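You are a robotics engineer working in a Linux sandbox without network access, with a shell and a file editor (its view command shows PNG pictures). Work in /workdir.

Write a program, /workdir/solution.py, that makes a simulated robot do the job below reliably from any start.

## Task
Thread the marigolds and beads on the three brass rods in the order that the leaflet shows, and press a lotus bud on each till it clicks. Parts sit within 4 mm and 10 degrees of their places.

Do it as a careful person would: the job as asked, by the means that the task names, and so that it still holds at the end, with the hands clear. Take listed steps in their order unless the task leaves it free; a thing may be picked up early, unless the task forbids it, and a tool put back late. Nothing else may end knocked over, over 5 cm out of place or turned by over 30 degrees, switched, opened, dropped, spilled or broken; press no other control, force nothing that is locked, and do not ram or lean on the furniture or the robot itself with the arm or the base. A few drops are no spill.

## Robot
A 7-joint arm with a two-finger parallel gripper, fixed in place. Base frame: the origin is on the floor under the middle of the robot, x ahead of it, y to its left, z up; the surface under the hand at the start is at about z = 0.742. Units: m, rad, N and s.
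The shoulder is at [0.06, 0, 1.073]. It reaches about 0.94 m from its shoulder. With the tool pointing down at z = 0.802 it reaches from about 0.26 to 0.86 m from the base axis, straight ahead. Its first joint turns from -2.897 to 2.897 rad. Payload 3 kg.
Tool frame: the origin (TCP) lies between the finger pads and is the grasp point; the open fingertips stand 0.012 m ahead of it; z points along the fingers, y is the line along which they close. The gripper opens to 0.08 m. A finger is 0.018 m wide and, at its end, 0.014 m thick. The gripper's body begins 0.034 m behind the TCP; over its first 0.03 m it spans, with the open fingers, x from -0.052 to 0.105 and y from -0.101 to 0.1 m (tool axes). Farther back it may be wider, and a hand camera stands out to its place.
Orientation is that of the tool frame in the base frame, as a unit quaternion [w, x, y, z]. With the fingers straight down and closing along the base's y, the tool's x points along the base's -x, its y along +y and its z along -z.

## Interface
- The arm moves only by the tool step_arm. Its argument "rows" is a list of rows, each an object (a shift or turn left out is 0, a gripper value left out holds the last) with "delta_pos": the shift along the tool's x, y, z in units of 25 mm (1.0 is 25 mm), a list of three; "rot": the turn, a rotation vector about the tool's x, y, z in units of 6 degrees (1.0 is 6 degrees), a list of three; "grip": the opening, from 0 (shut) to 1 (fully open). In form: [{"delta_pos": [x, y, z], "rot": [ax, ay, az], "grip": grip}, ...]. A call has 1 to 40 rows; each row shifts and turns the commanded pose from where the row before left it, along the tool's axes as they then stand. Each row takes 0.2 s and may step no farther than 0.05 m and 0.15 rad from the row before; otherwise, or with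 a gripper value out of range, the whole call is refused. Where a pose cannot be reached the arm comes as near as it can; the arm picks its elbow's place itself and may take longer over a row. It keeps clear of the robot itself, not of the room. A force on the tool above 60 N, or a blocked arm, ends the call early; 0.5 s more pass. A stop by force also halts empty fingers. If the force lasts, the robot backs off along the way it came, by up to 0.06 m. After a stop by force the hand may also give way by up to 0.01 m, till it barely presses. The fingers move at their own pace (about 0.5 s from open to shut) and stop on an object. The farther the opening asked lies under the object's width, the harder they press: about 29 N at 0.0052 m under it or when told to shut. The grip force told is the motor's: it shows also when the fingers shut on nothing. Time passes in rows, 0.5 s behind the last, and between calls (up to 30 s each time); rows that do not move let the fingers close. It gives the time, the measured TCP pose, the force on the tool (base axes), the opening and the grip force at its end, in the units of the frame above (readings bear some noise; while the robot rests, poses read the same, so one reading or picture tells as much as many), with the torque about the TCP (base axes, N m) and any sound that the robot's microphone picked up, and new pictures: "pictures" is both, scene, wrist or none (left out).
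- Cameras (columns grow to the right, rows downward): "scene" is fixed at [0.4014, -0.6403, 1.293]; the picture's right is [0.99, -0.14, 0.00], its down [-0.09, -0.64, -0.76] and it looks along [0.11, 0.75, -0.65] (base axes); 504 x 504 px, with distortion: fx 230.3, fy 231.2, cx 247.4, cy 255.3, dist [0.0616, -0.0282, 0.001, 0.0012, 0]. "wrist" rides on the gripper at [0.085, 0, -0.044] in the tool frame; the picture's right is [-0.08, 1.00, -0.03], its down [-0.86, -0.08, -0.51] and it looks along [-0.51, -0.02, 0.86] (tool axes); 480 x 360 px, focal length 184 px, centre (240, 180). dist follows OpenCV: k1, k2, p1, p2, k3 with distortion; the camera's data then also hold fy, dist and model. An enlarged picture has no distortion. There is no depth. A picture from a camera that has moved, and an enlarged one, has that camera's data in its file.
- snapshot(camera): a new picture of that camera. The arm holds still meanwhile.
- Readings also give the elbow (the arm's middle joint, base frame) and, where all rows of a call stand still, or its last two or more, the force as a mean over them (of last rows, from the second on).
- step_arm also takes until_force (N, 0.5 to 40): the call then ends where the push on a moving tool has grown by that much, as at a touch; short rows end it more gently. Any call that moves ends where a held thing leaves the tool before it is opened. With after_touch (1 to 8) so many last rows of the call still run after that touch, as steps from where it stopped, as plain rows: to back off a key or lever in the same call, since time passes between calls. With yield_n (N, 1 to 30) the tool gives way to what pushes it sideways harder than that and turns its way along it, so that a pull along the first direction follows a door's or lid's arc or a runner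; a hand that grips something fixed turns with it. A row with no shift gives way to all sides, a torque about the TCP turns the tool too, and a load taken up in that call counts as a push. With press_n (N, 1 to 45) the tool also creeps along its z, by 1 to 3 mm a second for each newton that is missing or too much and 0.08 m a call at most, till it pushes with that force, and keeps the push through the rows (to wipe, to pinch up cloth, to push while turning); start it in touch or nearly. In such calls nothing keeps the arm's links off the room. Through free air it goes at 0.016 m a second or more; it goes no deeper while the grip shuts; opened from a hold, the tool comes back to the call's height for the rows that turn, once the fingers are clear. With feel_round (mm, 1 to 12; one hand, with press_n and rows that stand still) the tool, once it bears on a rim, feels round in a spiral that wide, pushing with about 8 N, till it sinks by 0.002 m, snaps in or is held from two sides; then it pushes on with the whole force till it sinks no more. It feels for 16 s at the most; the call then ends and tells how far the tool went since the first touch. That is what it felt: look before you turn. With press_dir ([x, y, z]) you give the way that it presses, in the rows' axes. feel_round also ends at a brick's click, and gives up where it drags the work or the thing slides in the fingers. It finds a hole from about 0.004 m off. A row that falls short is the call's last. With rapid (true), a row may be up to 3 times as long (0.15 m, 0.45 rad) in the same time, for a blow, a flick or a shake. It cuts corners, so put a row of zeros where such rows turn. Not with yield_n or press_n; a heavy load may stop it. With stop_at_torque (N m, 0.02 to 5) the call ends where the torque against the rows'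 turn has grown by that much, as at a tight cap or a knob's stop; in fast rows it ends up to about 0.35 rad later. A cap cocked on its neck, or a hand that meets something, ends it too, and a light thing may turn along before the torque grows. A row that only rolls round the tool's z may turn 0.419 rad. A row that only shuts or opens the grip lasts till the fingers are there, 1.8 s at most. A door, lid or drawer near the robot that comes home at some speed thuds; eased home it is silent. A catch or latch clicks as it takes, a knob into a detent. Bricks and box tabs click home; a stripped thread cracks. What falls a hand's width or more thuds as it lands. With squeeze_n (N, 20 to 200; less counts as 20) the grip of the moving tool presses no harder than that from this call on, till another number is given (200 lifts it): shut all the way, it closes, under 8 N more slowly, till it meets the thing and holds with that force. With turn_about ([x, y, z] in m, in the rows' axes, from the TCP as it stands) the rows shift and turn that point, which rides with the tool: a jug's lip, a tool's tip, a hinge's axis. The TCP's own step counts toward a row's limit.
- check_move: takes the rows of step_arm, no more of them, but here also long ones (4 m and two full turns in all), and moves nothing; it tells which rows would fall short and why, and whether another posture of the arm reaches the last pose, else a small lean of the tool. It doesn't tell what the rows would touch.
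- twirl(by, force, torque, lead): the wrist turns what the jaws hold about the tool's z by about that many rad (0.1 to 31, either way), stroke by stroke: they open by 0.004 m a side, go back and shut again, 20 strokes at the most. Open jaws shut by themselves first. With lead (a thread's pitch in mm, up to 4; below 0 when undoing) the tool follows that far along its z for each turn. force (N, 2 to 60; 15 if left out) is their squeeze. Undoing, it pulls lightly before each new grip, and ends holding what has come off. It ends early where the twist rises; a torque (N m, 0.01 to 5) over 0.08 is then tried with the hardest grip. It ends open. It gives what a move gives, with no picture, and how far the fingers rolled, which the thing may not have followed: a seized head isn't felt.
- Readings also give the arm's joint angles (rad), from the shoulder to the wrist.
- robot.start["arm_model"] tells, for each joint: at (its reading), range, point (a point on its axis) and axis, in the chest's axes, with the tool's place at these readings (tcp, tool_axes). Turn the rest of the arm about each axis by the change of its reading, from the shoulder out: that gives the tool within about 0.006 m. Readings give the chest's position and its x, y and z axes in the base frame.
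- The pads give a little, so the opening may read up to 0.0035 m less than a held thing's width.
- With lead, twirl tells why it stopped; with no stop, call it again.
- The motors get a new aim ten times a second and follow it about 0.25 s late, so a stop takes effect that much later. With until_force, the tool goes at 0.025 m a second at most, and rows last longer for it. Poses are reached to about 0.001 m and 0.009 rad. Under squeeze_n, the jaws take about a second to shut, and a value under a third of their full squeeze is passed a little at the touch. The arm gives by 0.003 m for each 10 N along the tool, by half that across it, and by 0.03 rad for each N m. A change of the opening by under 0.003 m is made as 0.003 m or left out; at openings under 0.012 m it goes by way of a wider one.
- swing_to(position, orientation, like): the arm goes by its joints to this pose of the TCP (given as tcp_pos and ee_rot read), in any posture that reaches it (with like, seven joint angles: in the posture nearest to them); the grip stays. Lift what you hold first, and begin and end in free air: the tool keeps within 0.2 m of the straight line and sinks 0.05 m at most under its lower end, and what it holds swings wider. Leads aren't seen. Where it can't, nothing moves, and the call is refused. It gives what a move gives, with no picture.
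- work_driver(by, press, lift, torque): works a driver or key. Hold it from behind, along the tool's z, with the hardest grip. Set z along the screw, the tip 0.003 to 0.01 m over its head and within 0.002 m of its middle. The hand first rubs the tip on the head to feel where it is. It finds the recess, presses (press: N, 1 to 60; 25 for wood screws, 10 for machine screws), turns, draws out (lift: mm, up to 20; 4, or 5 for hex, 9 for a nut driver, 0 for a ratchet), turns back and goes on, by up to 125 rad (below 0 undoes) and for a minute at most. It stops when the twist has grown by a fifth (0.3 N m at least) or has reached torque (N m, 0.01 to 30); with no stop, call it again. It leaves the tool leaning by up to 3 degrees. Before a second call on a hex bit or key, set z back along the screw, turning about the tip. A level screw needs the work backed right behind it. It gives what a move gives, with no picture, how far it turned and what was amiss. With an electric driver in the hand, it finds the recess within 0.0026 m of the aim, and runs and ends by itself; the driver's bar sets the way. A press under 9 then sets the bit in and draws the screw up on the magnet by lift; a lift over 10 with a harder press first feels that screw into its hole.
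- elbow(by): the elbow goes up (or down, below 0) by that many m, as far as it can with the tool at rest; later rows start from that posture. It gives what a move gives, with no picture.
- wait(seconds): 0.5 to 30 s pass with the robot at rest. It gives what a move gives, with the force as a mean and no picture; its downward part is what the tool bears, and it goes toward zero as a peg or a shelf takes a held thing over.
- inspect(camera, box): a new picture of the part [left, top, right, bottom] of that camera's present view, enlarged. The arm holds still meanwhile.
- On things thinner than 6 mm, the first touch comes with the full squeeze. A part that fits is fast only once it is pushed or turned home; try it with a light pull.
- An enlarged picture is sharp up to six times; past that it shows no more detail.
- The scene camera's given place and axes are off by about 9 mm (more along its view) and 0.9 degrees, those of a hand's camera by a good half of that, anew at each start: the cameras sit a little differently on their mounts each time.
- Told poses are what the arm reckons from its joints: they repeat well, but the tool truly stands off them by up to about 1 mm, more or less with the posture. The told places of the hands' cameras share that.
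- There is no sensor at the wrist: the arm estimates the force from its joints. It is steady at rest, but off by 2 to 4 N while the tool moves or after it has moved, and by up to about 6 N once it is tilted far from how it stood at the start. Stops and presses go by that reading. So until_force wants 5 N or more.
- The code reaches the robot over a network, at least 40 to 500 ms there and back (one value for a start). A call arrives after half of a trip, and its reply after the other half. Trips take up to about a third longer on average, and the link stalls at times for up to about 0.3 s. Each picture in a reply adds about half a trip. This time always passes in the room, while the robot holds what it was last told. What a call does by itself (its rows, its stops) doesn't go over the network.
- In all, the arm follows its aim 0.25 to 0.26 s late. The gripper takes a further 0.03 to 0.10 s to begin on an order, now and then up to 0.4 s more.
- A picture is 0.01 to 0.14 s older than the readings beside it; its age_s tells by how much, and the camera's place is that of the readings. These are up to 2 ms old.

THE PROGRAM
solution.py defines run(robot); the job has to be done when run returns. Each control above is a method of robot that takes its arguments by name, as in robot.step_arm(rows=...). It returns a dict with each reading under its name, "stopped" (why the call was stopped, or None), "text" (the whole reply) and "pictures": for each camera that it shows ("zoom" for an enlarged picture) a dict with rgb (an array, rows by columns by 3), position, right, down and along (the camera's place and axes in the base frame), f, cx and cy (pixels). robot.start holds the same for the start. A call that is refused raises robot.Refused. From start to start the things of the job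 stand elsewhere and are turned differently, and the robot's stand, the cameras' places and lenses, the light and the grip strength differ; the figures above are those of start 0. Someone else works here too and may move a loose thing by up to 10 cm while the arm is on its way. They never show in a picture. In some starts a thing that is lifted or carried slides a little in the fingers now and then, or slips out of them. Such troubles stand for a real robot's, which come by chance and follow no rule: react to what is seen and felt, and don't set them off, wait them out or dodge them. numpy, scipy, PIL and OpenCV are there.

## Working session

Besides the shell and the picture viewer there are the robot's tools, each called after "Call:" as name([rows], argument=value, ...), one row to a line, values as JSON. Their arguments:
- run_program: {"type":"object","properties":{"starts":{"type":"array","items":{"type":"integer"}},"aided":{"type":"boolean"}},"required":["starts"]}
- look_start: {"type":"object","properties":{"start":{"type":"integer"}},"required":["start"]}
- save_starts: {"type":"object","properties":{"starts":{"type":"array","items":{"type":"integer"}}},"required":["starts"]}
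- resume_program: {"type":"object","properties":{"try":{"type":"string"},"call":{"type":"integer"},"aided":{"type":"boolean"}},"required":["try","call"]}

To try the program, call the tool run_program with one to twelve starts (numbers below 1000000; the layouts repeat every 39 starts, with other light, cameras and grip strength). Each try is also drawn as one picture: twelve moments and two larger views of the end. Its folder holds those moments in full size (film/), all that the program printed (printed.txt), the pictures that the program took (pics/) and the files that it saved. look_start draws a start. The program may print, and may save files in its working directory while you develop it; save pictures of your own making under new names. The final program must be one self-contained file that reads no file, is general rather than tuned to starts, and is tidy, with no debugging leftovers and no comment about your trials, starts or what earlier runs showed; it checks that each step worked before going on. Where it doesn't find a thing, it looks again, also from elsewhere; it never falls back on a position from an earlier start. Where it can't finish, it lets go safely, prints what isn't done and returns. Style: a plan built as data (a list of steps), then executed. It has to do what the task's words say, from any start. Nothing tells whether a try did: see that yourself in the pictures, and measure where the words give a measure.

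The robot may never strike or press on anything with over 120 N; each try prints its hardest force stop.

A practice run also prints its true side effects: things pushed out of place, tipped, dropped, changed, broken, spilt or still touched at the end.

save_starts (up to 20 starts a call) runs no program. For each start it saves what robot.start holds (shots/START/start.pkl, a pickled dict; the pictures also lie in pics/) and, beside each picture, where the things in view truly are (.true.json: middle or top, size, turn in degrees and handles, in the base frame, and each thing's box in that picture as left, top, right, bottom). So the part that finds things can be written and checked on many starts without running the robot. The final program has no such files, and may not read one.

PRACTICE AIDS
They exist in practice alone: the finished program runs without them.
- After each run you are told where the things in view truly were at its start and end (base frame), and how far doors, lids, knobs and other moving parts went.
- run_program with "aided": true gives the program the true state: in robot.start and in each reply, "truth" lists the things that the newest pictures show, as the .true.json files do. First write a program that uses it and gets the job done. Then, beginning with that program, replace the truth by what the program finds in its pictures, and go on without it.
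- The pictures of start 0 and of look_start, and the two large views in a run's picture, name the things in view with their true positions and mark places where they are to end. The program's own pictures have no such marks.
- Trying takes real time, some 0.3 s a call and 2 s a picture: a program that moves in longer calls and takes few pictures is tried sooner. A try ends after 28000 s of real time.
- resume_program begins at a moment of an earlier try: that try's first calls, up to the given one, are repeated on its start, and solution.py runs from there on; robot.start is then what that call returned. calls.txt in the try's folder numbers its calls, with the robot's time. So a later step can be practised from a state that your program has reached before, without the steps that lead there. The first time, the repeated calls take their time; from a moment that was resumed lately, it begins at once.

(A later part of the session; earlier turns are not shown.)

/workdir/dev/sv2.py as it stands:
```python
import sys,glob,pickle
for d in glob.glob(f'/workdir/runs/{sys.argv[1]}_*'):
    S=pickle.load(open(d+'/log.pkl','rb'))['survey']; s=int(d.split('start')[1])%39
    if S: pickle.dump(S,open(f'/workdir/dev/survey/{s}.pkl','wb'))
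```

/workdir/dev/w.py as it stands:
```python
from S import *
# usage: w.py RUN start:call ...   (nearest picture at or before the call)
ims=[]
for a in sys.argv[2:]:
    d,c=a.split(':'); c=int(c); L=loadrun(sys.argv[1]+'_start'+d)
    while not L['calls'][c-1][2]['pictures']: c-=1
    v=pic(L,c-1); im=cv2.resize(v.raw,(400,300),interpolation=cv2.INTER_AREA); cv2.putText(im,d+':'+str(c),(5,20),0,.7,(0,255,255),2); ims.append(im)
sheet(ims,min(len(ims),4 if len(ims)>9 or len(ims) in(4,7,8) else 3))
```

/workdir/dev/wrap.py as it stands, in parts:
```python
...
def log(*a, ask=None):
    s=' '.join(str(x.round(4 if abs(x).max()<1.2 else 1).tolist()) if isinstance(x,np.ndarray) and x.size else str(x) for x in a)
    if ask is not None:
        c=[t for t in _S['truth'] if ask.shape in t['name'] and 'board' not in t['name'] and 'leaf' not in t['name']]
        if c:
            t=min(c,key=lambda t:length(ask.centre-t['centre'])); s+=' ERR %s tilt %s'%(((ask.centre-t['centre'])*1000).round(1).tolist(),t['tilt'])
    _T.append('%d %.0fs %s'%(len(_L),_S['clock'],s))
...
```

Call:
run_program(starts=[66,67,68,69,70,71,72,73,74,75,76,77], aided=false)

```text
start 66: the program ran to its end; ended at 538 s after 460 calls; force stops 0; side effects: none; picture: runs/019_start66/film.png
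truly, at the start (base frame, m): spire plinth middle [0.603, 0.337, 0.836], turned -53.0 degrees; silk marigold middle [0.41, 0.589, 0.771], turned -42.0 degrees; gilt bead middle [0.741, 0.342, 0.754], turned 71.0 degrees; silk marigold middle [0.39, 0.31, 0.763], turned 30.0 degrees; gilt bead middle [0.924, 0.104, 0.754], turned -95.0 degrees; silk marigold middle [0.516, 0.483, 0.771], turned -150.0 degrees; gilt bead middle [0.791, 0.077, 0.762], turned -114.0 degrees; silk marigold middle [0.428, 0.467, 0.771], turned -37.0 degrees; gilt bead middle [0.741, 0.158, 0.762], turned 132.0 degrees; silk marigold middle [0.274, 0.642, 0.763], turned 138.0 degrees; silk marigold middle [0.486, 0.59, 0.771], turned -178.0 degrees; gilt bead middle [0.732, 0.429, 0.754], turned 102.0 degrees; silk marigold middle [0.407, 0.74, 0.771], turned -142.0 degrees; lotus bud middle [0.804, 0.197, 0.778], turned 23.0 degrees; lotus bud middle [0.83, 0.135, 0.778], turned -170.0 degrees; lotus bud middle [0.833, -0.062, 0.76], turned 121.0 degrees
truly, at the end (base frame, m): spire plinth middle [0.602, 0.335, 0.836], turned -53.0 degrees; silk marigold middle [0.603, 0.335, 0.897], turned -45.0 degrees; silk marigold middle [0.603, 0.335, 0.799], turned 99.0 degrees; silk marigold middle [0.652, 0.268, 0.833], turned -28.0 degrees; silk marigold middle [0.602, 0.335, 0.848], turned -35.0 degrees; silk marigold middle [0.552, 0.401, 0.784], turned 92.0 degrees; silk marigold middle [0.653, 0.268, 0.784], turned 159.0 degrees; silk marigold middle [0.552, 0.401, 0.833], turned 69.0 degrees; lotus bud middle [0.652, 0.268, 0.874], turned -120.0 degrees; lotus bud middle [0.602, 0.335, 0.939], turned -160.0 degrees; lotus bud middle [0.552, 0.401, 0.874], turned 123.0 degrees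; marigold spire leaflet middle [0.855, 0.567, 0.879], turned -67.0 degrees; bead board middle [0.795, 0.13, 0.75], turned -54.0 degrees
All three rods are threaded and capped.

start 67: the program ran to its end; ended at 530 s after 448 calls; force stops 0; side effects: none; picture: runs/019_start67/film.png
truly, at the start (base frame, m): spire plinth middle [0.502, -0.076, 0.844], turned -81.0 degrees; silk marigold middle [0.583, 0.089, 0.774], turned -18.0 degrees; gilt bead middle [0.453, -0.499, 0.755], turned -103.0 degrees; silk marigold middle [0.796, 0.152, 0.765], turned 67.0 degrees; gilt bead middle [0.62, -0.339, 0.755], turned -87.0 degrees; silk marigold middle [0.503, 0.126, 0.774], turned -70.0 degrees; gilt bead middle [0.444, -0.345, 0.763], turned -105.0 degrees; silk marigold middle [0.619, 0.171, 0.774], turned 138.0 degrees; gilt bead middle [0.467, -0.286, 0.763], turned -10.0 degrees; silk marigold middle [0.723, 0.38, 0.765], turned 116.0 degrees; silk marigold middle [0.534, 0.197, 0.774], turned 73.0 degrees; gilt bead middle [0.622, -0.173, 0.755], turned 54.0 degrees; silk marigold middle [0.417, 0.456, 0.765], turned -168.0 degrees; lotus bud middle [0.529, -0.34, 0.78], turned 110.0 degrees; lotus bud middle [0.497, -0.386, 0.78], turned 156.0 degrees; lotus bud middle [0.643, -0.264, 0.761], turned -167.0 degrees
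truly, at the end (base frame, m): spire plinth middle [0.502, -0.074, 0.844], turned -81.0 degrees; silk marigold middle [0.502, -0.075, 0.91], turned -59.0 degrees; silk marigold middle [0.515, -0.162, 0.841], turned -125.0 degrees; silk marigold middle [0.488, 0.014, 0.841], turned -138.0 degrees; silk marigold middle [0.502, -0.075, 0.857], turned 122.0 degrees; silk marigold middle [0.488, 0.014, 0.788], turned -9.0 degrees; silk marigold middle [0.517, -0.162, 0.788], turned 138.0 degrees; silk marigold middle [0.501, -0.074, 0.804], turned 136.0 degrees; lotus bud middle [0.502, -0.074, 0.955], turned 115.0 degrees; lotus bud middle [0.516, -0.162, 0.885], turned -120.0 degrees; lotus bud middle [0.488, 0.015, 0.885], turned 15.0 degrees; marigold spire leaflet middle [0.839, -0.121, 0.879], turned -103.0 degrees; bead board middle [0.491, -0.342, 0.751], turned -106.0 degrees
All three rods are threaded and capped.

start 68: the program ran to its end; ended at 657 s after 503 calls; force stops 0; side effects: none; picture: runs/019_start68/film.png
truly, at the start (base frame, m): spire plinth middle [0.622, 0.344, 0.823], turned -47.0 degrees; silk marigold middle [0.429, 0.536, 0.759], turned -156.0 degrees; gilt bead middle [0.816, -0.003, 0.742], turned -88.0 degrees; silk marigold middle [0.32, 0.549, 0.751], turned 20.0 degrees; silk marigold middle [0.512, 0.593, 0.759], turned 118.0 degrees; gilt bead middle [0.77, 0.123, 0.75], turned 131.0 degrees; silk marigold middle [0.334, 0.682, 0.759], turned -111.0 degrees; gilt bead middle [0.738, 0.154, 0.75], turned 90.0 degrees; silk marigold middle [0.226, 0.654, 0.751], turned -18.0 degrees; silk marigold middle [0.548, 0.507, 0.759], turned 1.0 degrees; gilt bead middle [0.754, 0.378, 0.742], turned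 -154.0 degrees; silk marigold middle [0.484, 0.502, 0.759], turned -9.0 degrees; lotus bud middle [0.797, 0.179, 0.766], turned -15.0 degrees; lotus bud middle [0.828, 0.134, 0.766], turned 159.0 degrees; lotus bud middle [0.598, 0.014, 0.748], turned -30.0 degrees
truly, at the end (base frame, m): spire plinth middle [0.616, 0.347, 0.823], turned -48.0 degrees; silk marigold middle [0.671, 0.286, 0.772], turned 172.0 degrees; silk marigold middle [0.615, 0.347, 0.786], turned 37.0 degrees; silk marigold middle [0.56, 0.408, 0.82], turned 4.0 degrees; silk marigold middle [0.616, 0.348, 0.835], turned -116.0 degrees; silk marigold middle [0.56, 0.408, 0.772], turned -2.0 degrees; silk marigold middle [0.615, 0.347, 0.883], turned 3.0 degrees; silk marigold middle [0.67, 0.287, 0.82], turned -47.0 degrees; lotus bud middle [0.56, 0.408, 0.861], turned -58.0 degrees; lotus bud middle [0.671, 0.286, 0.861], turned -132.0 degrees; lotus bud middle [0.616, 0.347, 0.925], turned -93.0 degrees; marigold spire leaflet middle [0.831, 0.547, 0.867], turned -43.0 degrees; bead board middle [0.777, 0.137, 0.738], turned -54.0 degrees
All three rods are threaded and capped.

start 69: the program ran to its end; ended at 526 s after 440 calls; force stops 0; side effects: none; picture: runs/019_start69/film.png
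truly, at the start (base frame, m): spire plinth middle [0.528, -0.115, 0.83], turned -106.0 degrees; silk marigold middle [0.544, 0.059, 0.764], turned 87.0 degrees; gilt bead middle [0.656, -0.302, 0.746], turned 59.0 degrees; silk marigold middle [0.707, 0.057, 0.756], turned -46.0 degrees; gilt bead middle [0.638, -0.209, 0.746], turned 91.0 degrees; silk marigold middle [0.576, 0.147, 0.764], turned -112.0 degrees; gilt bead middle [0.471, -0.431, 0.753], turned 43.0 degrees; silk marigold middle [0.688, 0.187, 0.764], turned -44.0 degrees; gilt bead middle [0.439, -0.384, 0.753], turned 151.0 degrees; silk marigold middle [0.639, 0.14, 0.764], turned 140.0 degrees; silk marigold middle [0.618, 0.037, 0.764], turned 119.0 degrees; gilt bead middle [0.611, -0.503, 0.746], turned 162.0 degrees; silk marigold middle [0.408, 0.229, 0.756], turned 98.0 degrees; lotus bud middle [0.49, -0.344, 0.77], turned 160.0 degrees; lotus bud middle [0.509, -0.414, 0.77], turned 129.0 degrees; lotus bud middle [0.558, -0.31, 0.752], turned -116.0 degrees
truly, at the end (base frame, m): spire plinth middle [0.528, -0.114, 0.83], turned -107.0 degrees; silk marigold middle [0.504, -0.196, 0.777], turned -105.0 degrees; silk marigold middle [0.553, -0.032, 0.827], turned -96.0 degrees; silk marigold middle [0.504, -0.195, 0.827], turned 9.0 degrees; silk marigold middle [0.528, -0.113, 0.842], turned -51.0 degrees; silk marigold middle [0.528, -0.113, 0.893], turned 141.0 degrees; silk marigold middle [0.553, -0.033, 0.777], turned 28.0 degrees; silk marigold middle [0.528, -0.113, 0.792], turned 121.0 degrees; lotus bud middle [0.504, -0.195, 0.87], turned -170.0 degrees; lotus bud middle [0.553, -0.032, 0.87], turned -160.0 degrees; lotus bud middle [0.528, -0.114, 0.936], turned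 -83.0 degrees; marigold spire leaflet middle [0.812, -0.194, 0.871], turned -103.0 degrees; bead board middle [0.487, -0.387, 0.742], turned -81.0 degrees
All three rods are threaded and capped.

start 70: the program ran to its end; ended at 641 s after 469 calls; force stops 0; side effects: none; picture: runs/019_start70/film.png
truly, at the start (base frame, m): spire plinth middle [0.537, 0.246, 0.846], turned -60.0 degrees; silk marigold middle [0.44, 0.395, 0.775], turned -25.0 degrees; gilt bead middle [0.704, 0.232, 0.756], turned 87.0 degrees; silk marigold middle [0.146, 0.511, 0.767], turned -140.0 degrees; gilt bead middle [0.752, -0.171, 0.756], turned 130.0 degrees; silk marigold middle [0.366, 0.487, 0.775], turned -81.0 degrees; gilt bead middle [0.7, -0.05, 0.764], turned 6.0 degrees; silk marigold middle [0.442, 0.514, 0.775], turned -86.0 degrees; gilt bead middle [0.658, 0.026, 0.764], turned 37.0 degrees; silk marigold middle [0.239, 0.598, 0.767], turned -119.0 degrees; silk marigold middle [0.502, 0.46, 0.775], turned 54.0 degrees; gilt bead middle [0.89, 0.079, 0.756], turned 21.0 degrees; silk marigold middle [0.552, 0.61, 0.767], turned 20.0 degrees; lotus bud middle [0.701, 0.043, 0.781], turned -90.0 degrees; lotus bud middle [0.74, -0.018, 0.781], turned 161.0 degrees; lotus bud middle [0.862, -0.07, 0.763], turned 178.0 degrees
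truly, at the end (base frame, m): spire plinth middle [0.537, 0.247, 0.846], turned -59.0 degrees; silk marigold middle [0.538, 0.247, 0.912], turned 122.0 degrees; silk marigold middle [0.537, 0.247, 0.805], turned -114.0 degrees; silk marigold middle [0.584, 0.17, 0.843], turned 89.0 degrees; silk marigold middle [0.538, 0.247, 0.859], turned -47.0 degrees; silk marigold middle [0.492, 0.324, 0.789], turned -41.0 degrees; silk marigold middle [0.583, 0.17, 0.789], turned -69.0 degrees; silk marigold middle [0.492, 0.326, 0.843], turned -26.0 degrees; lotus bud middle [0.583, 0.17, 0.888], turned -60.0 degrees; lotus bud middle [0.491, 0.325, 0.888], turned -75.0 degrees; lotus bud middle [0.537, 0.247, 0.958], turned 4.0 degrees; marigold spire leaflet middle [0.806, 0.425, 0.881], turned -73.0 degrees
All three rods are threaded and capped.

start 71: the program ran to its end; ended at 624 s after 449 calls; force stops 0; side effects: none; picture: runs/019_start71/film.png
truly, at the start (base frame, m): spire plinth middle [0.59, 0.1, 0.832], turned -73.0 degrees; silk marigold middle [0.469, 0.311, 0.762], turned -51.0 degrees; gilt bead middle [0.76, -0.041, 0.744], turned 153.0 degrees; silk marigold middle [0.656, 0.556, 0.754], turned 48.0 degrees; gilt bead middle [0.746, -0.34, 0.744], turned 12.0 degrees; silk marigold middle [0.477, 0.391, 0.762], turned 174.0 degrees; gilt bead middle [0.608, -0.22, 0.752], turned 8.0 degrees; silk marigold middle [0.548, 0.299, 0.762], turned 180.0 degrees; gilt bead middle [0.618, -0.133, 0.752], turned -121.0 degrees; silk marigold middle [0.487, 0.612, 0.754], turned 141.0 degrees; silk marigold middle [0.548, 0.382, 0.762], turned 36.0 degrees; gilt bead middle [0.633, -0.255, 0.752], turned 64.0 degrees; silk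 marigold middle [0.705, 0.457, 0.754], turned -2.0 degrees; lotus bud middle [0.689, -0.152, 0.769], turned 107.0 degrees; lotus bud middle [0.666, -0.201, 0.769], turned 129.0 degrees; lotus bud middle [0.851, -0.274, 0.75], turned 21.0 degrees
truly, at the end (base frame, m): spire plinth middle [0.59, 0.1, 0.832], turned -73.0 degrees; silk marigold middle [0.564, 0.185, 0.776], turned -133.0 degrees; silk marigold middle [0.616, 0.017, 0.828], turned 154.0 degrees; gilt bead middle [0.564, 0.185, 0.802], turned -106.0 degrees; silk marigold middle [0.59, 0.101, 0.792], turned 153.0 degrees; gilt bead middle [0.59, 0.1, 0.87], turned 9.0 degrees; silk marigold middle [0.59, 0.1, 0.844], turned -175.0 degrees; silk marigold middle [0.59, 0.1, 0.896], turned -148.0 degrees; silk marigold middle [0.616, 0.015, 0.776], turned 4.0 degrees; gilt bead middle [0.59, 0.1, 0.818], turned 95.0 degrees; silk marigold middle [0.564, 0.185, 0.828], turned -2.0 degrees; lotus bud middle [0.564, 0.185, 0.872], turned 119.0 degrees; lotus bud middle [0.617, 0.016, 0.872], turned 169.0 degrees; lotus bud middle [0.59, 0.1, 0.941], turned 45.0 degrees; marigold spire leaflet middle [0.866, 0.197, 0.868], turned -73.0 degrees; bead board middle [0.651, -0.173, 0.74], turned -84.0 degrees
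All three rods are threaded and capped.

start 72: the program ran to its end; ended at 697 s after 448 calls; force stops 0; side effects: none; picture: runs/019_start72/film.png
truly, at the start (base frame, m): spire plinth middle [0.537, 0.219, 0.844], turned -60.0 degrees; silk marigold middle [0.385, 0.465, 0.775], turned -50.0 degrees; gilt bead middle [0.709, 0.174, 0.756], turned -171.0 degrees; silk marigold middle [0.267, 0.645, 0.766], turned -43.0 degrees; gilt bead middle [0.501, 0.018, 0.756], turned -121.0 degrees; silk marigold middle [0.393, 0.392, 0.775], turned -32.0 degrees; gilt bead middle [0.666, -0.055, 0.764], turned 152.0 degrees; silk marigold middle [0.445, 0.497, 0.775], turned 81.0 degrees; gilt bead middle [0.667, 0.034, 0.764], turned -73.0 degrees; silk marigold middle [0.515, 0.617, 0.766], turned 120.0 degrees; silk marigold middle [0.457, 0.408, 0.775], turned -23.0 degrees; gilt bead middle [0.732, -0.185, 0.756], turned 111.0 degrees; silk marigold middle [0.655, 0.305, 0.766], turned -72.0 degrees; lotus bud middle [0.729, 0.027, 0.781], turned 20.0 degrees; lotus bud middle [0.717, -0.031, 0.781], turned 48.0 degrees; lotus bud middle [0.808, 0.073, 0.763], turned 36.0 degrees
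truly, at the end (base frame, m): spire plinth middle [0.533, 0.22, 0.844], turned -61.0 degrees; silk marigold middle [0.533, 0.22, 0.908], turned -53.0 degrees; silk marigold middle [0.534, 0.219, 0.804], turned -45.0 degrees; silk marigold middle [0.575, 0.144, 0.84], turned 0.0 degrees; silk marigold middle [0.534, 0.22, 0.856], turned 132.0 degrees; silk marigold middle [0.49, 0.296, 0.788], turned -17.0 degrees; silk marigold middle [0.576, 0.144, 0.788], turned -61.0 degrees; silk marigold middle [0.491, 0.297, 0.84], turned 14.0 degrees; lotus bud middle [0.49, 0.297, 0.884], turned 39.0 degrees; lotus bud middle [0.576, 0.144, 0.884], turned 91.0 degrees; lotus bud middle [0.533, 0.22, 0.952], turned 67.0 degrees; marigold spire leaflet middle [0.838, 0.379, 0.881], turned -68.0 degrees
All three rods are threaded and capped.

start 73: the program ran to its end; ended at 558 s after 455 calls; force stops 0; side effects: none; picture: runs/019_start73/film.png
truly, at the start (base frame, m): spire plinth middle [0.529, -0.071, 0.825], turned -115.0 degrees; silk marigold middle [0.6, 0.192, 0.761], turned -144.0 degrees; gilt bead middle [0.488, -0.412, 0.751], turned -144.0 degrees; silk marigold middle [0.446, 0.325, 0.752], turned 138.0 degrees; gilt bead middle [0.621, -0.358, 0.743], turned 174.0 degrees; silk marigold middle [0.547, 0.105, 0.761], turned 86.0 degrees; gilt bead middle [0.474, -0.375, 0.751], turned -105.0 degrees; silk marigold middle [0.512, 0.234, 0.761], turned 14.0 degrees; gilt bead middle [0.52, -0.289, 0.751], turned 58.0 degrees; silk marigold middle [0.655, 0.382, 0.761], turned -178.0 degrees; silk marigold middle [0.482, 0.153, 0.761], turned -78.0 degrees; gilt bead middle [0.632, -0.201, 0.743], turned 33.0 degrees;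 silk marigold middle [0.655, -0.039, 0.752], turned -82.0 degrees; lotus bud middle [0.561, -0.314, 0.767], turned 24.0 degrees; lotus bud middle [0.525, -0.368, 0.767], turned -60.0 degrees; lotus bud middle [0.634, -0.139, 0.749], turned -79.0 degrees
truly, at the end (base frame, m): spire plinth middle [0.529, -0.071, 0.825], turned -115.0 degrees; silk marigold middle [0.493, -0.145, 0.773], turned 129.0 degrees; silk marigold middle [0.528, -0.071, 0.788], turned 105.0 degrees; silk marigold middle [0.493, -0.146, 0.822], turned -161.0 degrees; silk marigold middle [0.529, -0.07, 0.837], turned -8.0 degrees; silk marigold middle [0.564, 0.005, 0.773], turned 95.0 degrees; silk marigold middle [0.528, -0.071, 0.886], turned -139.0 degrees; silk marigold middle [0.563, 0.005, 0.822], turned -71.0 degrees; lotus bud middle [0.564, 0.005, 0.864], turned 17.0 degrees; lotus bud middle [0.494, -0.146, 0.864], turned -50.0 degrees; lotus bud middle [0.529, -0.071, 0.928], turned -53.0 degrees; marigold spire leaflet middle [0.845, -0.1, 0.868], turned -83.0 degrees; bead board middle [0.52, -0.345, 0.739], turned -113.0 degrees
All three rods are threaded and capped.

start 74: the program ran to its end; ended at 554 s after 458 calls; force stops 0; side effects: none; picture: runs/019_start74/film.png
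truly, at the start (base frame, m): spire plinth middle [0.407, -0.399, 0.831], turned -147.0 degrees; silk marigold middle [0.546, -0.311, 0.76], turned 128.0 degrees; gilt bead middle [0.24, -0.39, 0.743], turned 154.0 degrees; silk marigold middle [0.704, 0.088, 0.753], turned -94.0 degrees; gilt bead middle [0.423, -0.515, 0.743], turned -80.0 degrees; silk marigold middle [0.533, -0.224, 0.76], turned -164.0 degrees; gilt bead middle [0.167, -0.591, 0.751], turned 61.0 degrees; silk marigold middle [0.569, -0.165, 0.76], turned -172.0 degrees; gilt bead middle [0.191, -0.513, 0.751], turned -147.0 degrees; silk marigold middle [0.596, 0.013, 0.753], turned -25.0 degrees; silk marigold middle [0.636, -0.238, 0.76], turned -134.0 degrees; gilt bead middle [0.389, -0.582, 0.743], turned -101.0 degrees; silk marigold middle [0.646, -0.356, 0.753], turned -23.0 degrees; lotus bud middle [0.235, -0.562, 0.768], turned -37.0 degrees; lotus bud middle [0.223, -0.625, 0.768], turned 14.0 degrees; lotus bud middle [0.06, -0.662, 0.749], turned -161.0 degrees
truly, at the end (base frame, m): silk marigold middle [0.409, -0.4, 0.896], turned 11.0 degrees; lotus bud middle [0.484, -0.35, 0.872], turned -107.0 degrees; lotus bud middle [0.409, -0.399, 0.941], turned -101.0 degrees; marigold spire leaflet middle [0.629, -0.601, 0.867], turned -138.0 degrees
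All three rods are threaded and capped.

start 75: the program ran to its end; ended at 661 s after 485 calls; force stops 0; side effects: none; picture: runs/019_start75/film.png
truly, at the start (base frame, m): spire plinth middle [0.565, 0.011, 0.843], turned -95.0 degrees; silk marigold middle [0.598, 0.301, 0.775], turned 94.0 degrees; gilt bead middle [0.524, -0.439, 0.757], turned 103.0 degrees; silk marigold middle [0.392, 0.494, 0.767], turned -117.0 degrees; gilt bead middle [0.517, -0.147, 0.757], turned -1.0 degrees; silk marigold middle [0.496, 0.206, 0.775], turned 44.0 degrees; gilt bead middle [0.547, -0.301, 0.765], turned -156.0 degrees; silk marigold middle [0.525, 0.265, 0.775], turned -137.0 degrees; gilt bead middle [0.55, -0.252, 0.765], turned -158.0 degrees; silk marigold middle [0.328, 0.354, 0.767], turned -52.0 degrees; silk marigold middle [0.571, 0.185, 0.775], turned 17.0 degrees; gilt bead middle [0.737, -0.079, 0.757], turned -34.0 degrees; silk marigold middle [0.674, 0.044, 0.767], turned 78.0 degrees; lotus bud middle [0.626, -0.231, 0.782], turned 80.0 degrees; lotus bud middle [0.617, -0.298, 0.782], turned -2.0 degrees; lotus bud middle [0.386, -0.187, 0.763], turned 9.0 degrees
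truly, at the end (base frame, m): spire plinth middle [0.566, 0.01, 0.843], turned -95.0 degrees; silk marigold middle [0.558, -0.075, 0.788], turned -26.0 degrees; silk marigold middle [0.566, 0.01, 0.804], turned -40.0 degrees; silk marigold middle [0.559, -0.075, 0.839], turned -158.0 degrees; silk marigold middle [0.566, 0.01, 0.855], turned -164.0 degrees; silk marigold middle [0.572, 0.096, 0.788], turned -62.0 degrees; silk marigold middle [0.566, 0.011, 0.906], turned 53.0 degrees; silk marigold middle [0.573, 0.096, 0.839], turned 112.0 degrees; lotus bud middle [0.559, -0.076, 0.882], turned 120.0 degrees; lotus bud middle [0.573, 0.096, 0.882], turned 125.0 degrees; lotus bud middle [0.566, 0.01, 0.949], turned -89.0 degrees; marigold spire leaflet middle [0.87, 0.016, 0.882], turned -88.0 degrees; bead board middle [0.584, -0.267, 0.753], turned -106.0 degrees
All three rods are threaded and capped.

start 76: the program ran to its end; ended at 585 s after 511 calls; force stops 0; side effects: none; picture: runs/019_start76/film.png
truly, at the start (base frame, m): spire plinth middle [0.445, 0.368, 0.841], turned -52.0 degrees; silk marigold middle [0.117, 0.657, 0.774], turned -118.0 degrees; gilt bead middle [0.425, 0.18, 0.756], turned -162.0 degrees; silk marigold middle [0.292, 0.81, 0.766], turned 37.0 degrees; gilt bead middle [0.779, 0.195, 0.756], turned -45.0 degrees; silk marigold middle [0.273, 0.561, 0.774], turned -35.0 degrees; gilt bead middle [0.638, 0.16, 0.764], turned 37.0 degrees; silk marigold middle [0.292, 0.657, 0.774], turned -14.0 degrees; gilt bead middle [0.599, 0.192, 0.764], turned 44.0 degrees; silk marigold middle [0.269, 0.412, 0.766], turned -1.0 degrees; silk marigold middle [0.399, 0.619, 0.774], turned -60.0 degrees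; gilt bead middle [0.628, 0.034, 0.756], turned -107.0 degrees; silk marigold middle [0.334, 0.535, 0.774], turned -157.0 degrees; lotus bud middle [0.654, 0.242, 0.781], turned 120.0 degrees; lotus bud middle [0.671, 0.184, 0.781], turned -17.0 degrees; lotus bud middle [0.833, 0.09, 0.763], turned 135.0 degrees
truly, at the end (base frame, m): spire plinth middle [0.445, 0.369, 0.841], turned -52.0 degrees; silk marigold middle [0.393, 0.437, 0.787], turned -87.0 degrees; silk marigold middle [0.496, 0.302, 0.838], turned 150.0 degrees; silk marigold middle [0.393, 0.436, 0.838], turned -130.0 degrees; silk marigold middle [0.445, 0.37, 0.853], turned -56.0 degrees; silk marigold middle [0.445, 0.369, 0.903], turned -5.0 degrees; silk marigold middle [0.498, 0.3, 0.787], turned -94.0 degrees; silk marigold middle [0.444, 0.369, 0.803], turned 172.0 degrees; lotus bud middle [0.393, 0.436, 0.88], turned 113.0 degrees; lotus bud middle [0.497, 0.301, 0.88], turned 0.0 degrees; lotus bud middle [0.445, 0.369, 0.946], turned -26.0 degrees; marigold spire leaflet middle [0.72, 0.571, 0.881], turned -62.0 degrees; bead board middle [0.653, 0.182, 0.752], turned -50.0 degrees
All three rods are threaded and capped.

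start 77: the program ran to its end; ended at 571 s after 454 calls; force stops 0; side effects: none; picture: runs/019_start77/film.png
truly, at the start (base frame, m): spire plinth middle [0.474, 0.396, 0.836], turned -24.0 degrees; silk marigold middle [0.291, 0.604, 0.771], turned -60.0 degrees; gilt bead middle [0.473, 0.184, 0.754], turned -16.0 degrees; silk marigold middle [0.432, 0.782, 0.764], turned 56.0 degrees; gilt bead middle [0.796, 0.312, 0.754], turned -37.0 degrees; silk marigold middle [0.307, 0.501, 0.771], turned -114.0 degrees; gilt bead middle [0.651, 0.127, 0.763], turned 18.0 degrees; silk marigold middle [0.35, 0.631, 0.771], turned -88.0 degrees; gilt bead middle [0.611, 0.171, 0.763], turned 159.0 degrees; silk marigold middle [0.14, 0.571, 0.764], turned 98.0 degrees; silk marigold middle [0.369, 0.56, 0.771], turned 134.0 degrees; gilt bead middle [0.682, 0.353, 0.754], turned -8.0 degrees; silk marigold middle [0.259, 0.809, 0.771], turned 51.0 degrees; lotus bud middle [0.675, 0.212, 0.778], turned 18.0 degrees; lotus bud middle [0.674, 0.168, 0.778], turned -92.0 degrees; lotus bud middle [0.609, 0.062, 0.76], turned 120.0 degrees
truly, at the end (base frame, m): spire plinth middle [0.474, 0.392, 0.836], turned -24.0 degrees; silk marigold middle [0.548, 0.358, 0.784], turned 141.0 degrees; silk marigold middle [0.549, 0.358, 0.832], turned 171.0 degrees; silk marigold middle [0.399, 0.423, 0.784], turned -178.0 degrees; silk marigold middle [0.474, 0.391, 0.895], turned 133.0 degrees; silk marigold middle [0.399, 0.424, 0.832], turned -98.0 degrees; lotus bud middle [0.399, 0.424, 0.873], turned 40.0 degrees; lotus bud middle [0.549, 0.359, 0.873], turned -32.0 degrees; lotus bud middle [0.474, 0.392, 0.936], turned 112.0 degrees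; marigold spire leaflet middle [0.716, 0.586, 0.88], turned -50.0 degrees; bead board middle [0.655, 0.18, 0.751], turned -62.0 degrees
All three rods are threaded and capped.
```

```bash
cd /workdir && python dev/sv2.py 019; cat > dev/odd.sh <<'E'
#!/bin/bash
cd /workdir
grep -E 'LOST|GONE|SHIFT|REFUSED|CRASH|LOOK|TIGHT|s follow|s top|survey [{].[a-z]|survey [{][}] (1[0-46-9])|engage [[][^0]|engage [[]0.0, [^0]|in hand 0.[012]|measure [a-z]+ [0-9.]+ 0.[012]' runs/$1_*/log.txt | cut -c15-110 | sed 's,/log.txt,,'
E
chmod +x dev/odd.sh; dev/odd.sh 019; ls runs/019_start68/film
```

```text
66:247 279s measure bead 0.007 0.0 [0.7326, 0.4287, 0.7552] [0.0, 0.0, 1.0]
67:284 335s in hand 0.28 [-1.2, -0.3, -3.4] [0.002, 0.0014, -0.0007]
67:398 478s measure bud 0.005 0.23 [0.4951, -0.3856, 0.78] [-0.0022, -0.0031, 1.0]
68:65 67s SHIFT bead [0.7521, 0.3773, 0.7424]
68:212 275s engage [2.4, 0.0] [0.4, -0.4, 1.7] 38.6 0.04
68:217 280s engage [-2.4, 0.0] [0.2272, -0.0396, 0.7741] 38.7 0.04
68:222 285s engage [0.0, 2.4] [0.4, -0.0, 1.2] 38.7 0.04
68:227 289s engage [0.0, -2.4] [-0.747, 0.4427, 0.8276] 38.8 0.04
68:392 511s measure orange 0.007 0.0 [0.5468, 0.5062, 0.7562] [-0.0006, -0.0002, 1.0]
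68:395 517s GONE
70:418 564s SHIFT bud [0.86, -0.0684, 0.7674]
71:66 74s measure orange 0.007 0.0 [0.4866, 0.6117, 0.7547] [0.0, 0.0, 1.0]
71:285 394s in hand 0.22 [-0.4038, -0.187, -1.1226] [0.0003, 0.0028, -0.0001]
71:362 504s in hand 0.25 [-0.6, -0.3, -1.8] [0.0032, -0.0014, -0.0012]
73:285 350s engage [2.4, 0.0] [0.1184, 0.1434, -0.6584] 38.1 0.0376
73:290 354s engage [-2.4, 0.0] [0.7, 0.2, -3.1] 38.7 0.0376
73:295 360s engage [0.0, 2.4] [1.2, -0.8, -36.7] 38.5 0.0372
74:255 297s follow 0.62159944 [0.4082, -0.4003, 0.7357, -0.9934, 1.0112] {0: array([ 0.4
74:314 371s follow 0.6078807 [0.4084, -0.4005, 0.7357, -0.9987, 1.0112] {0: array([ 0.48
75:361 493s follow 0.6867215 [0.568, 0.0106, 0.7507, -0.0834, 0.9744] {0: array([0.573, 
75:401 548s measure bud 0.005 0.21 [0.6264, -0.2304, 0.783] [-0.0024, -0.0014, 1.0]
75:439 601s LOST bud [0.4376, -0.1561, 1.055]
76:84 83s engage [2.4, 0.0] [-0.2, -0.2, -38.5] 38.7 0.0461
76:131 138s in hand 0.25 [0.1291, 0.1535, 0.7845] [-0.0089, 0.001, 0.0016]
76:189 204s engage [2.4, 0.0] [-0.4956, -0.2628, -1.0579] 38.0 0.0346
76:194 208s engage [-2.4, 0.0] [0.22, 0.9172, -0.8783] 38.0 0.0346
76:199 212s engage [0.0, 2.4] [-0.439, -0.0815, -1.1858] 37.5 0.0346
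76:204 216s engage [0.0, -2.4] [0.0319, -0.1945, -0.7202] 37.8 0.0346
76:214 225s engage [4.8, 0.0] [-0.0306, 0.2512, -0.3515] 37.3 0.0346
76:219 229s engage [-4.8, 0.0] [-0.2582, 0.6919, -0.6813] 37.5 0.0346
77:276 345s REFUSED swing_to it found no way there; nothing moved
77:448 565s engage [2.4, 0.0] [0.5, -0.0, -7.4] 9.0 0.0257
00_0s.png
01_21s.png
02_60s.png
03_87s.png
04_113s.png
05_161s.png
06_201s.png
07_280s.png
08_349s.png
09_431s.png
10_595s.png
11_657s.png
```

View /workdir/runs/019_start68/film.png

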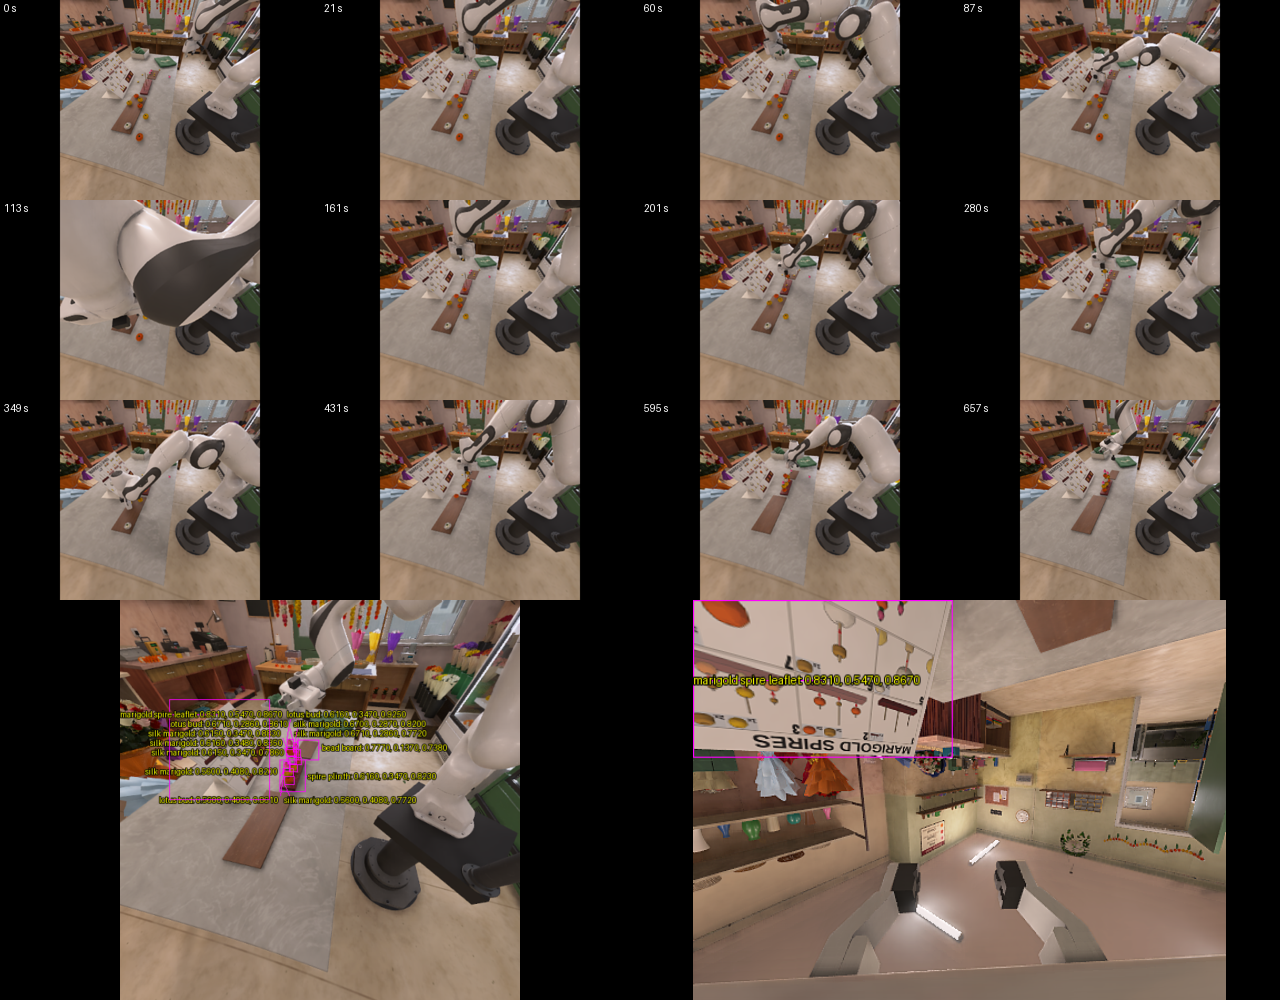

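```bash
cd /workdir; p(){ awk -v a=$2 -v b=$3 '$1>=a&&$1<=b' runs/019_start$1/log.txt | grep -v ' ! ' | cut -c1-130; echo; }; p 68 188 233; p 73 261 296; p 76 60 85; p 76 165 252; cd dev; python w.py 019 68:202 68:204 68:209 68:229 73:275 73:277 73:282 73:292 76:179 76:181 76:186 76:206
```

```text
188 247s measure yellow 0.005 0.61 [0.3186, 0.5481, 0.7481] [0.0034, 0.0056, 1.0]
188 247s grasp 0.2 [50.0, 0.0] 0.606
192 252s measure yellow 0.007 0.85 [0.3189, 0.5492, 0.7499] [0.0062, 0.0146, 0.9999]
195 256s measure yellow 0.004 0.75 [0.3196, 0.548, 0.7512] [-0.0077, 0.0292, 0.9995]
196 257s closed in [-0.2497, -0.0231, 0.3285]
198 260s lifted 0.04 [0.0843, -0.0, 0.3274] [-0.0023, 0.0038, -1.0]
198 260s thread 0.1 89.0
202 266s tip 1 0.68 [-5.0, 2.9, 0.0]
204 267s in hand 0.79 [-0.3743, 0.1549, 0.2411] [-0.0245, 0.0059, 0.0004]
207 271s engage [0.0, 0.0] [0.6, 0.2, 1.4] 38.5 0.04
209 272s in hand 0.84 [-0.2298, -0.0554, 0.1037] [-0.0206, 0.0019, 0.0008]
212 275s engage [2.4, 0.0] [0.4, -0.4, 1.7] 38.6 0.04
214 276s in hand 0.72 [-0.1524, -0.083, 0.1286] [-0.017, 0.0015, 0.001]
217 280s engage [-2.4, 0.0] [0.2272, -0.0396, 0.7741] 38.7 0.04
219 281s in hand 0.7 [-0.4116, -0.2801, 0.0832] [-0.0267, -0.0016, 0.0021]
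222 285s engage [0.0, 2.4] [0.4, -0.0, 1.2] 38.7 0.04
224 286s in hand 0.73 [-0.0767, 0.5142, 0.1858] [-0.017, 0.0039, 0.0018]
227 289s engage [0.0, -2.4] [-0.747, 0.4427, 0.8276] 38.8 0.04
229 290s in hand 0.71 [-0.1851, -0.2953, -0.6163] [-0.0151, -0.0032, 0.0017]
232 295s engage [0.0, 0.0] [0.0, -0.7, -37.9] 38.2 0.04

261 319s measure yellow 0.005 0.74 [0.5476, 0.105, 0.7598] [0.025, -0.0199, 0.9995]
261 319s grasp 1.7 [-60.0, -0.0] 0.499
265 324s measure yellow 0.007 0.8 [0.5473, 0.1048, 0.7611] [0.0039, -0.0088, 1.0]
268 327s measure yellow 0.004 0.69 [0.5473, 0.1051, 0.7611] [0.0117, -0.024, 0.9996]
269 328s closed in [-0.4931, -0.4815, -0.168]
271 332s lifted 0.038 [0.0298, 0.0, -0.171] [0.0002, -0.0045, -1.0]
271 332s thread 1.0 90.0
275 340s tip 2 0.96 [0.2763, 0.5004, 0.0]
277 342s in hand 0.49 [-0.2645, 0.1619, 0.5522] [-0.0219, 0.0022, 0.0002]
280 346s engage [0.0, 0.0] [0.2, -0.5, -4.6] 38.4 0.0376
282 346s in hand 0.61 [-0.1369, -0.1283, -0.3136] [-0.0127, -0.0019, 0.0004]
285 350s engage [2.4, 0.0] [0.1184, 0.1434, -0.6584] 38.1 0.0376
287 350s in hand 0.55 [-0.036, -0.0939, 0.556] [-0.0111, 0.0012, 0.0004]
290 354s engage [-2.4, 0.0] [0.7, 0.2, -3.1] 38.7 0.0376
292 355s in hand 0.51 [-0.0457, -0.0251, -0.1923] [-0.0107, -0.0026, 0.0006]
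295 360s engage [0.0, 2.4] [1.2, -0.8, -36.7] 38.5 0.0372

60 54s measure orange 0.005 0.78 [0.117, 0.6563, 0.774] [-0.0403, 0.0228, 0.9989]
60 54s grasp 0.8 [50.0, -10.0] 0.659
64 58s measure orange 0.007 0.85 [0.1171, 0.6562, 0.774] [-0.0178, 0.0101, 0.9998]
67 61s measure orange 0.004 0.66 [0.1157, 0.6574, 0.7719] [-0.0063, 0.008, 0.9999]
68 63s closed in [-0.5612, -0.5364, -0.3387]
70 67s lifted 0.0329 [0.0807, -0.0, -0.33] [0.1769, 0.0005, -0.9842]
70 67s thread 0.6 133.0
74 73s tip 0 0.97 [0.3106, -0.3624, 0.0]
76 74s in hand 0.62 [-0.31, -0.1085, 0.4021] [-0.0191, -0.0011, -0.0032]
79 77s engage [0.0, 0.0] [-0.7, 0.8, -7.2] 38.4 0.0329
81 78s in hand 0.66 [-0.0299, 0.0753, 0.2446] [-0.0089, -0.0005, -0.0014]
84 83s engage [2.4, 0.0] [-0.2, -0.2, -38.5] 38.7 0.0461

165 178s measure yellow 0.005 0.71 [0.3338, 0.5357, 0.774] [-0.0263, 0.0191, 0.9995]
165 178s grasp 0.6 [90.0, 0.0] 0.602
169 183s measure yellow 0.007 0.8 [0.3345, 0.5346, 0.7736] [-0.0088, -0.0008, 1.0]
172 186s measure yellow 0.004 0.57 [0.3329, 0.5353, 0.772] [-0.0114, 0.0128, 0.9999]
173 187s closed in [-0.2766, 1.0285, 0.6388]
175 191s lifted 0.0346 [0.7141, 0.0, 0.6378] [-0.0019, 0.0005, -1.0]
175 191s thread 0.1 95.0
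179 195s tip 1 0.68 [4.0, 2.5, 0.0]
181 197s in hand 0.54 [-0.276, 0.3962, 0.0332] [-0.0214, -0.0081, 0.0003]
184 200s engage [0.0, 0.0] [-0.2, 0.7, -1.9] 39.0 0.0346
186 201s in hand 0.59 [0.0131, -0.4431, -0.943] [-0.0093, -0.0073, 0.0003]
189 204s engage [2.4, 0.0] [-0.4956, -0.2628, -1.0579] 38.0 0.0346
191 205s in hand 0.56 [-0.0406, 0.2679, -0.1102] [-0.0087, 0.0022, 0.0003]
194 208s engage [-2.4, 0.0] [0.22, 0.9172, -0.8783] 38.0 0.0346
196 209s in hand 0.58 [0.0613, -0.1716, -0.4693] [-0.0018, -0.0026, 0.0001]
199 212s engage [0.0, 2.4] [-0.439, -0.0815, -1.1858] 37.5 0.0346
201 213s in hand 0.6 [0.1951, 0.0161, 0.2879] [0.0014, 0.0005, -0.0001]
204 216s engage [0.0, -2.4] [0.0319, -0.1945, -0.7202] 37.8 0.0346
206 217s in hand 0.57 [-0.0058, 0.1989, -1.0779] [-0.0031, 0.0009, 0.0001]
209 221s engage [0.0, 0.0] [0.1122, 0.2413, 0.4735] 36.7 0.0346
211 221s in hand 0.59 [0.1235, -0.1512, 0.622] [-0.0005, -0.0004, 0.0]
214 225s engage [4.8, 0.0] [-0.0306, 0.2512, -0.3515] 37.3 0.0346
216 225s in hand 0.59 [-0.0081, 0.0326, 0.13] [-0.0057, -0.003, 0.0003]
219 229s engage [-4.8, 0.0] [-0.2582, 0.6919, -0.6813] 37.5 0.0346
229 242s measure yellow 0.005 0.77 [0.3338, 0.5355, 0.774] [-0.0225, 0.015, 0.9996]
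229 242s grasp 0.7 [100.0, 0.0] 0.601
233 246s measure yellow 0.007 0.71 [0.3343, 0.5345, 0.7735] [-0.0223, 0.0022, 0.9997]
236 249s measure yellow 0.004 0.6 [0.333, 0.5348, 0.7725] [-0.0198, 0.0052, 0.9998]
237 250s closed in [0.2549, 0.1705, 0.3171]
239 254s lifted 0.0329 [-0.1967, 0.0, 0.3178] [0.0028, 0.0056, -1.0]
239 254s thread 0.1 99.0
243 260s tip 1 0.67 [-3.7, -2.5, 0.0]
245 261s in hand 0.65 [-0.0243, 0.0279, -0.2135] [-0.0182, -0.0081, 0.0001]
248 266s engage [0.0, 0.0] [-0.2, -0.0, -39.3] 38.4 0.0329
251 268s sits [0.92, 0.06, 0.51]
251 268s STEP ('thread', 'bead', 2)
```

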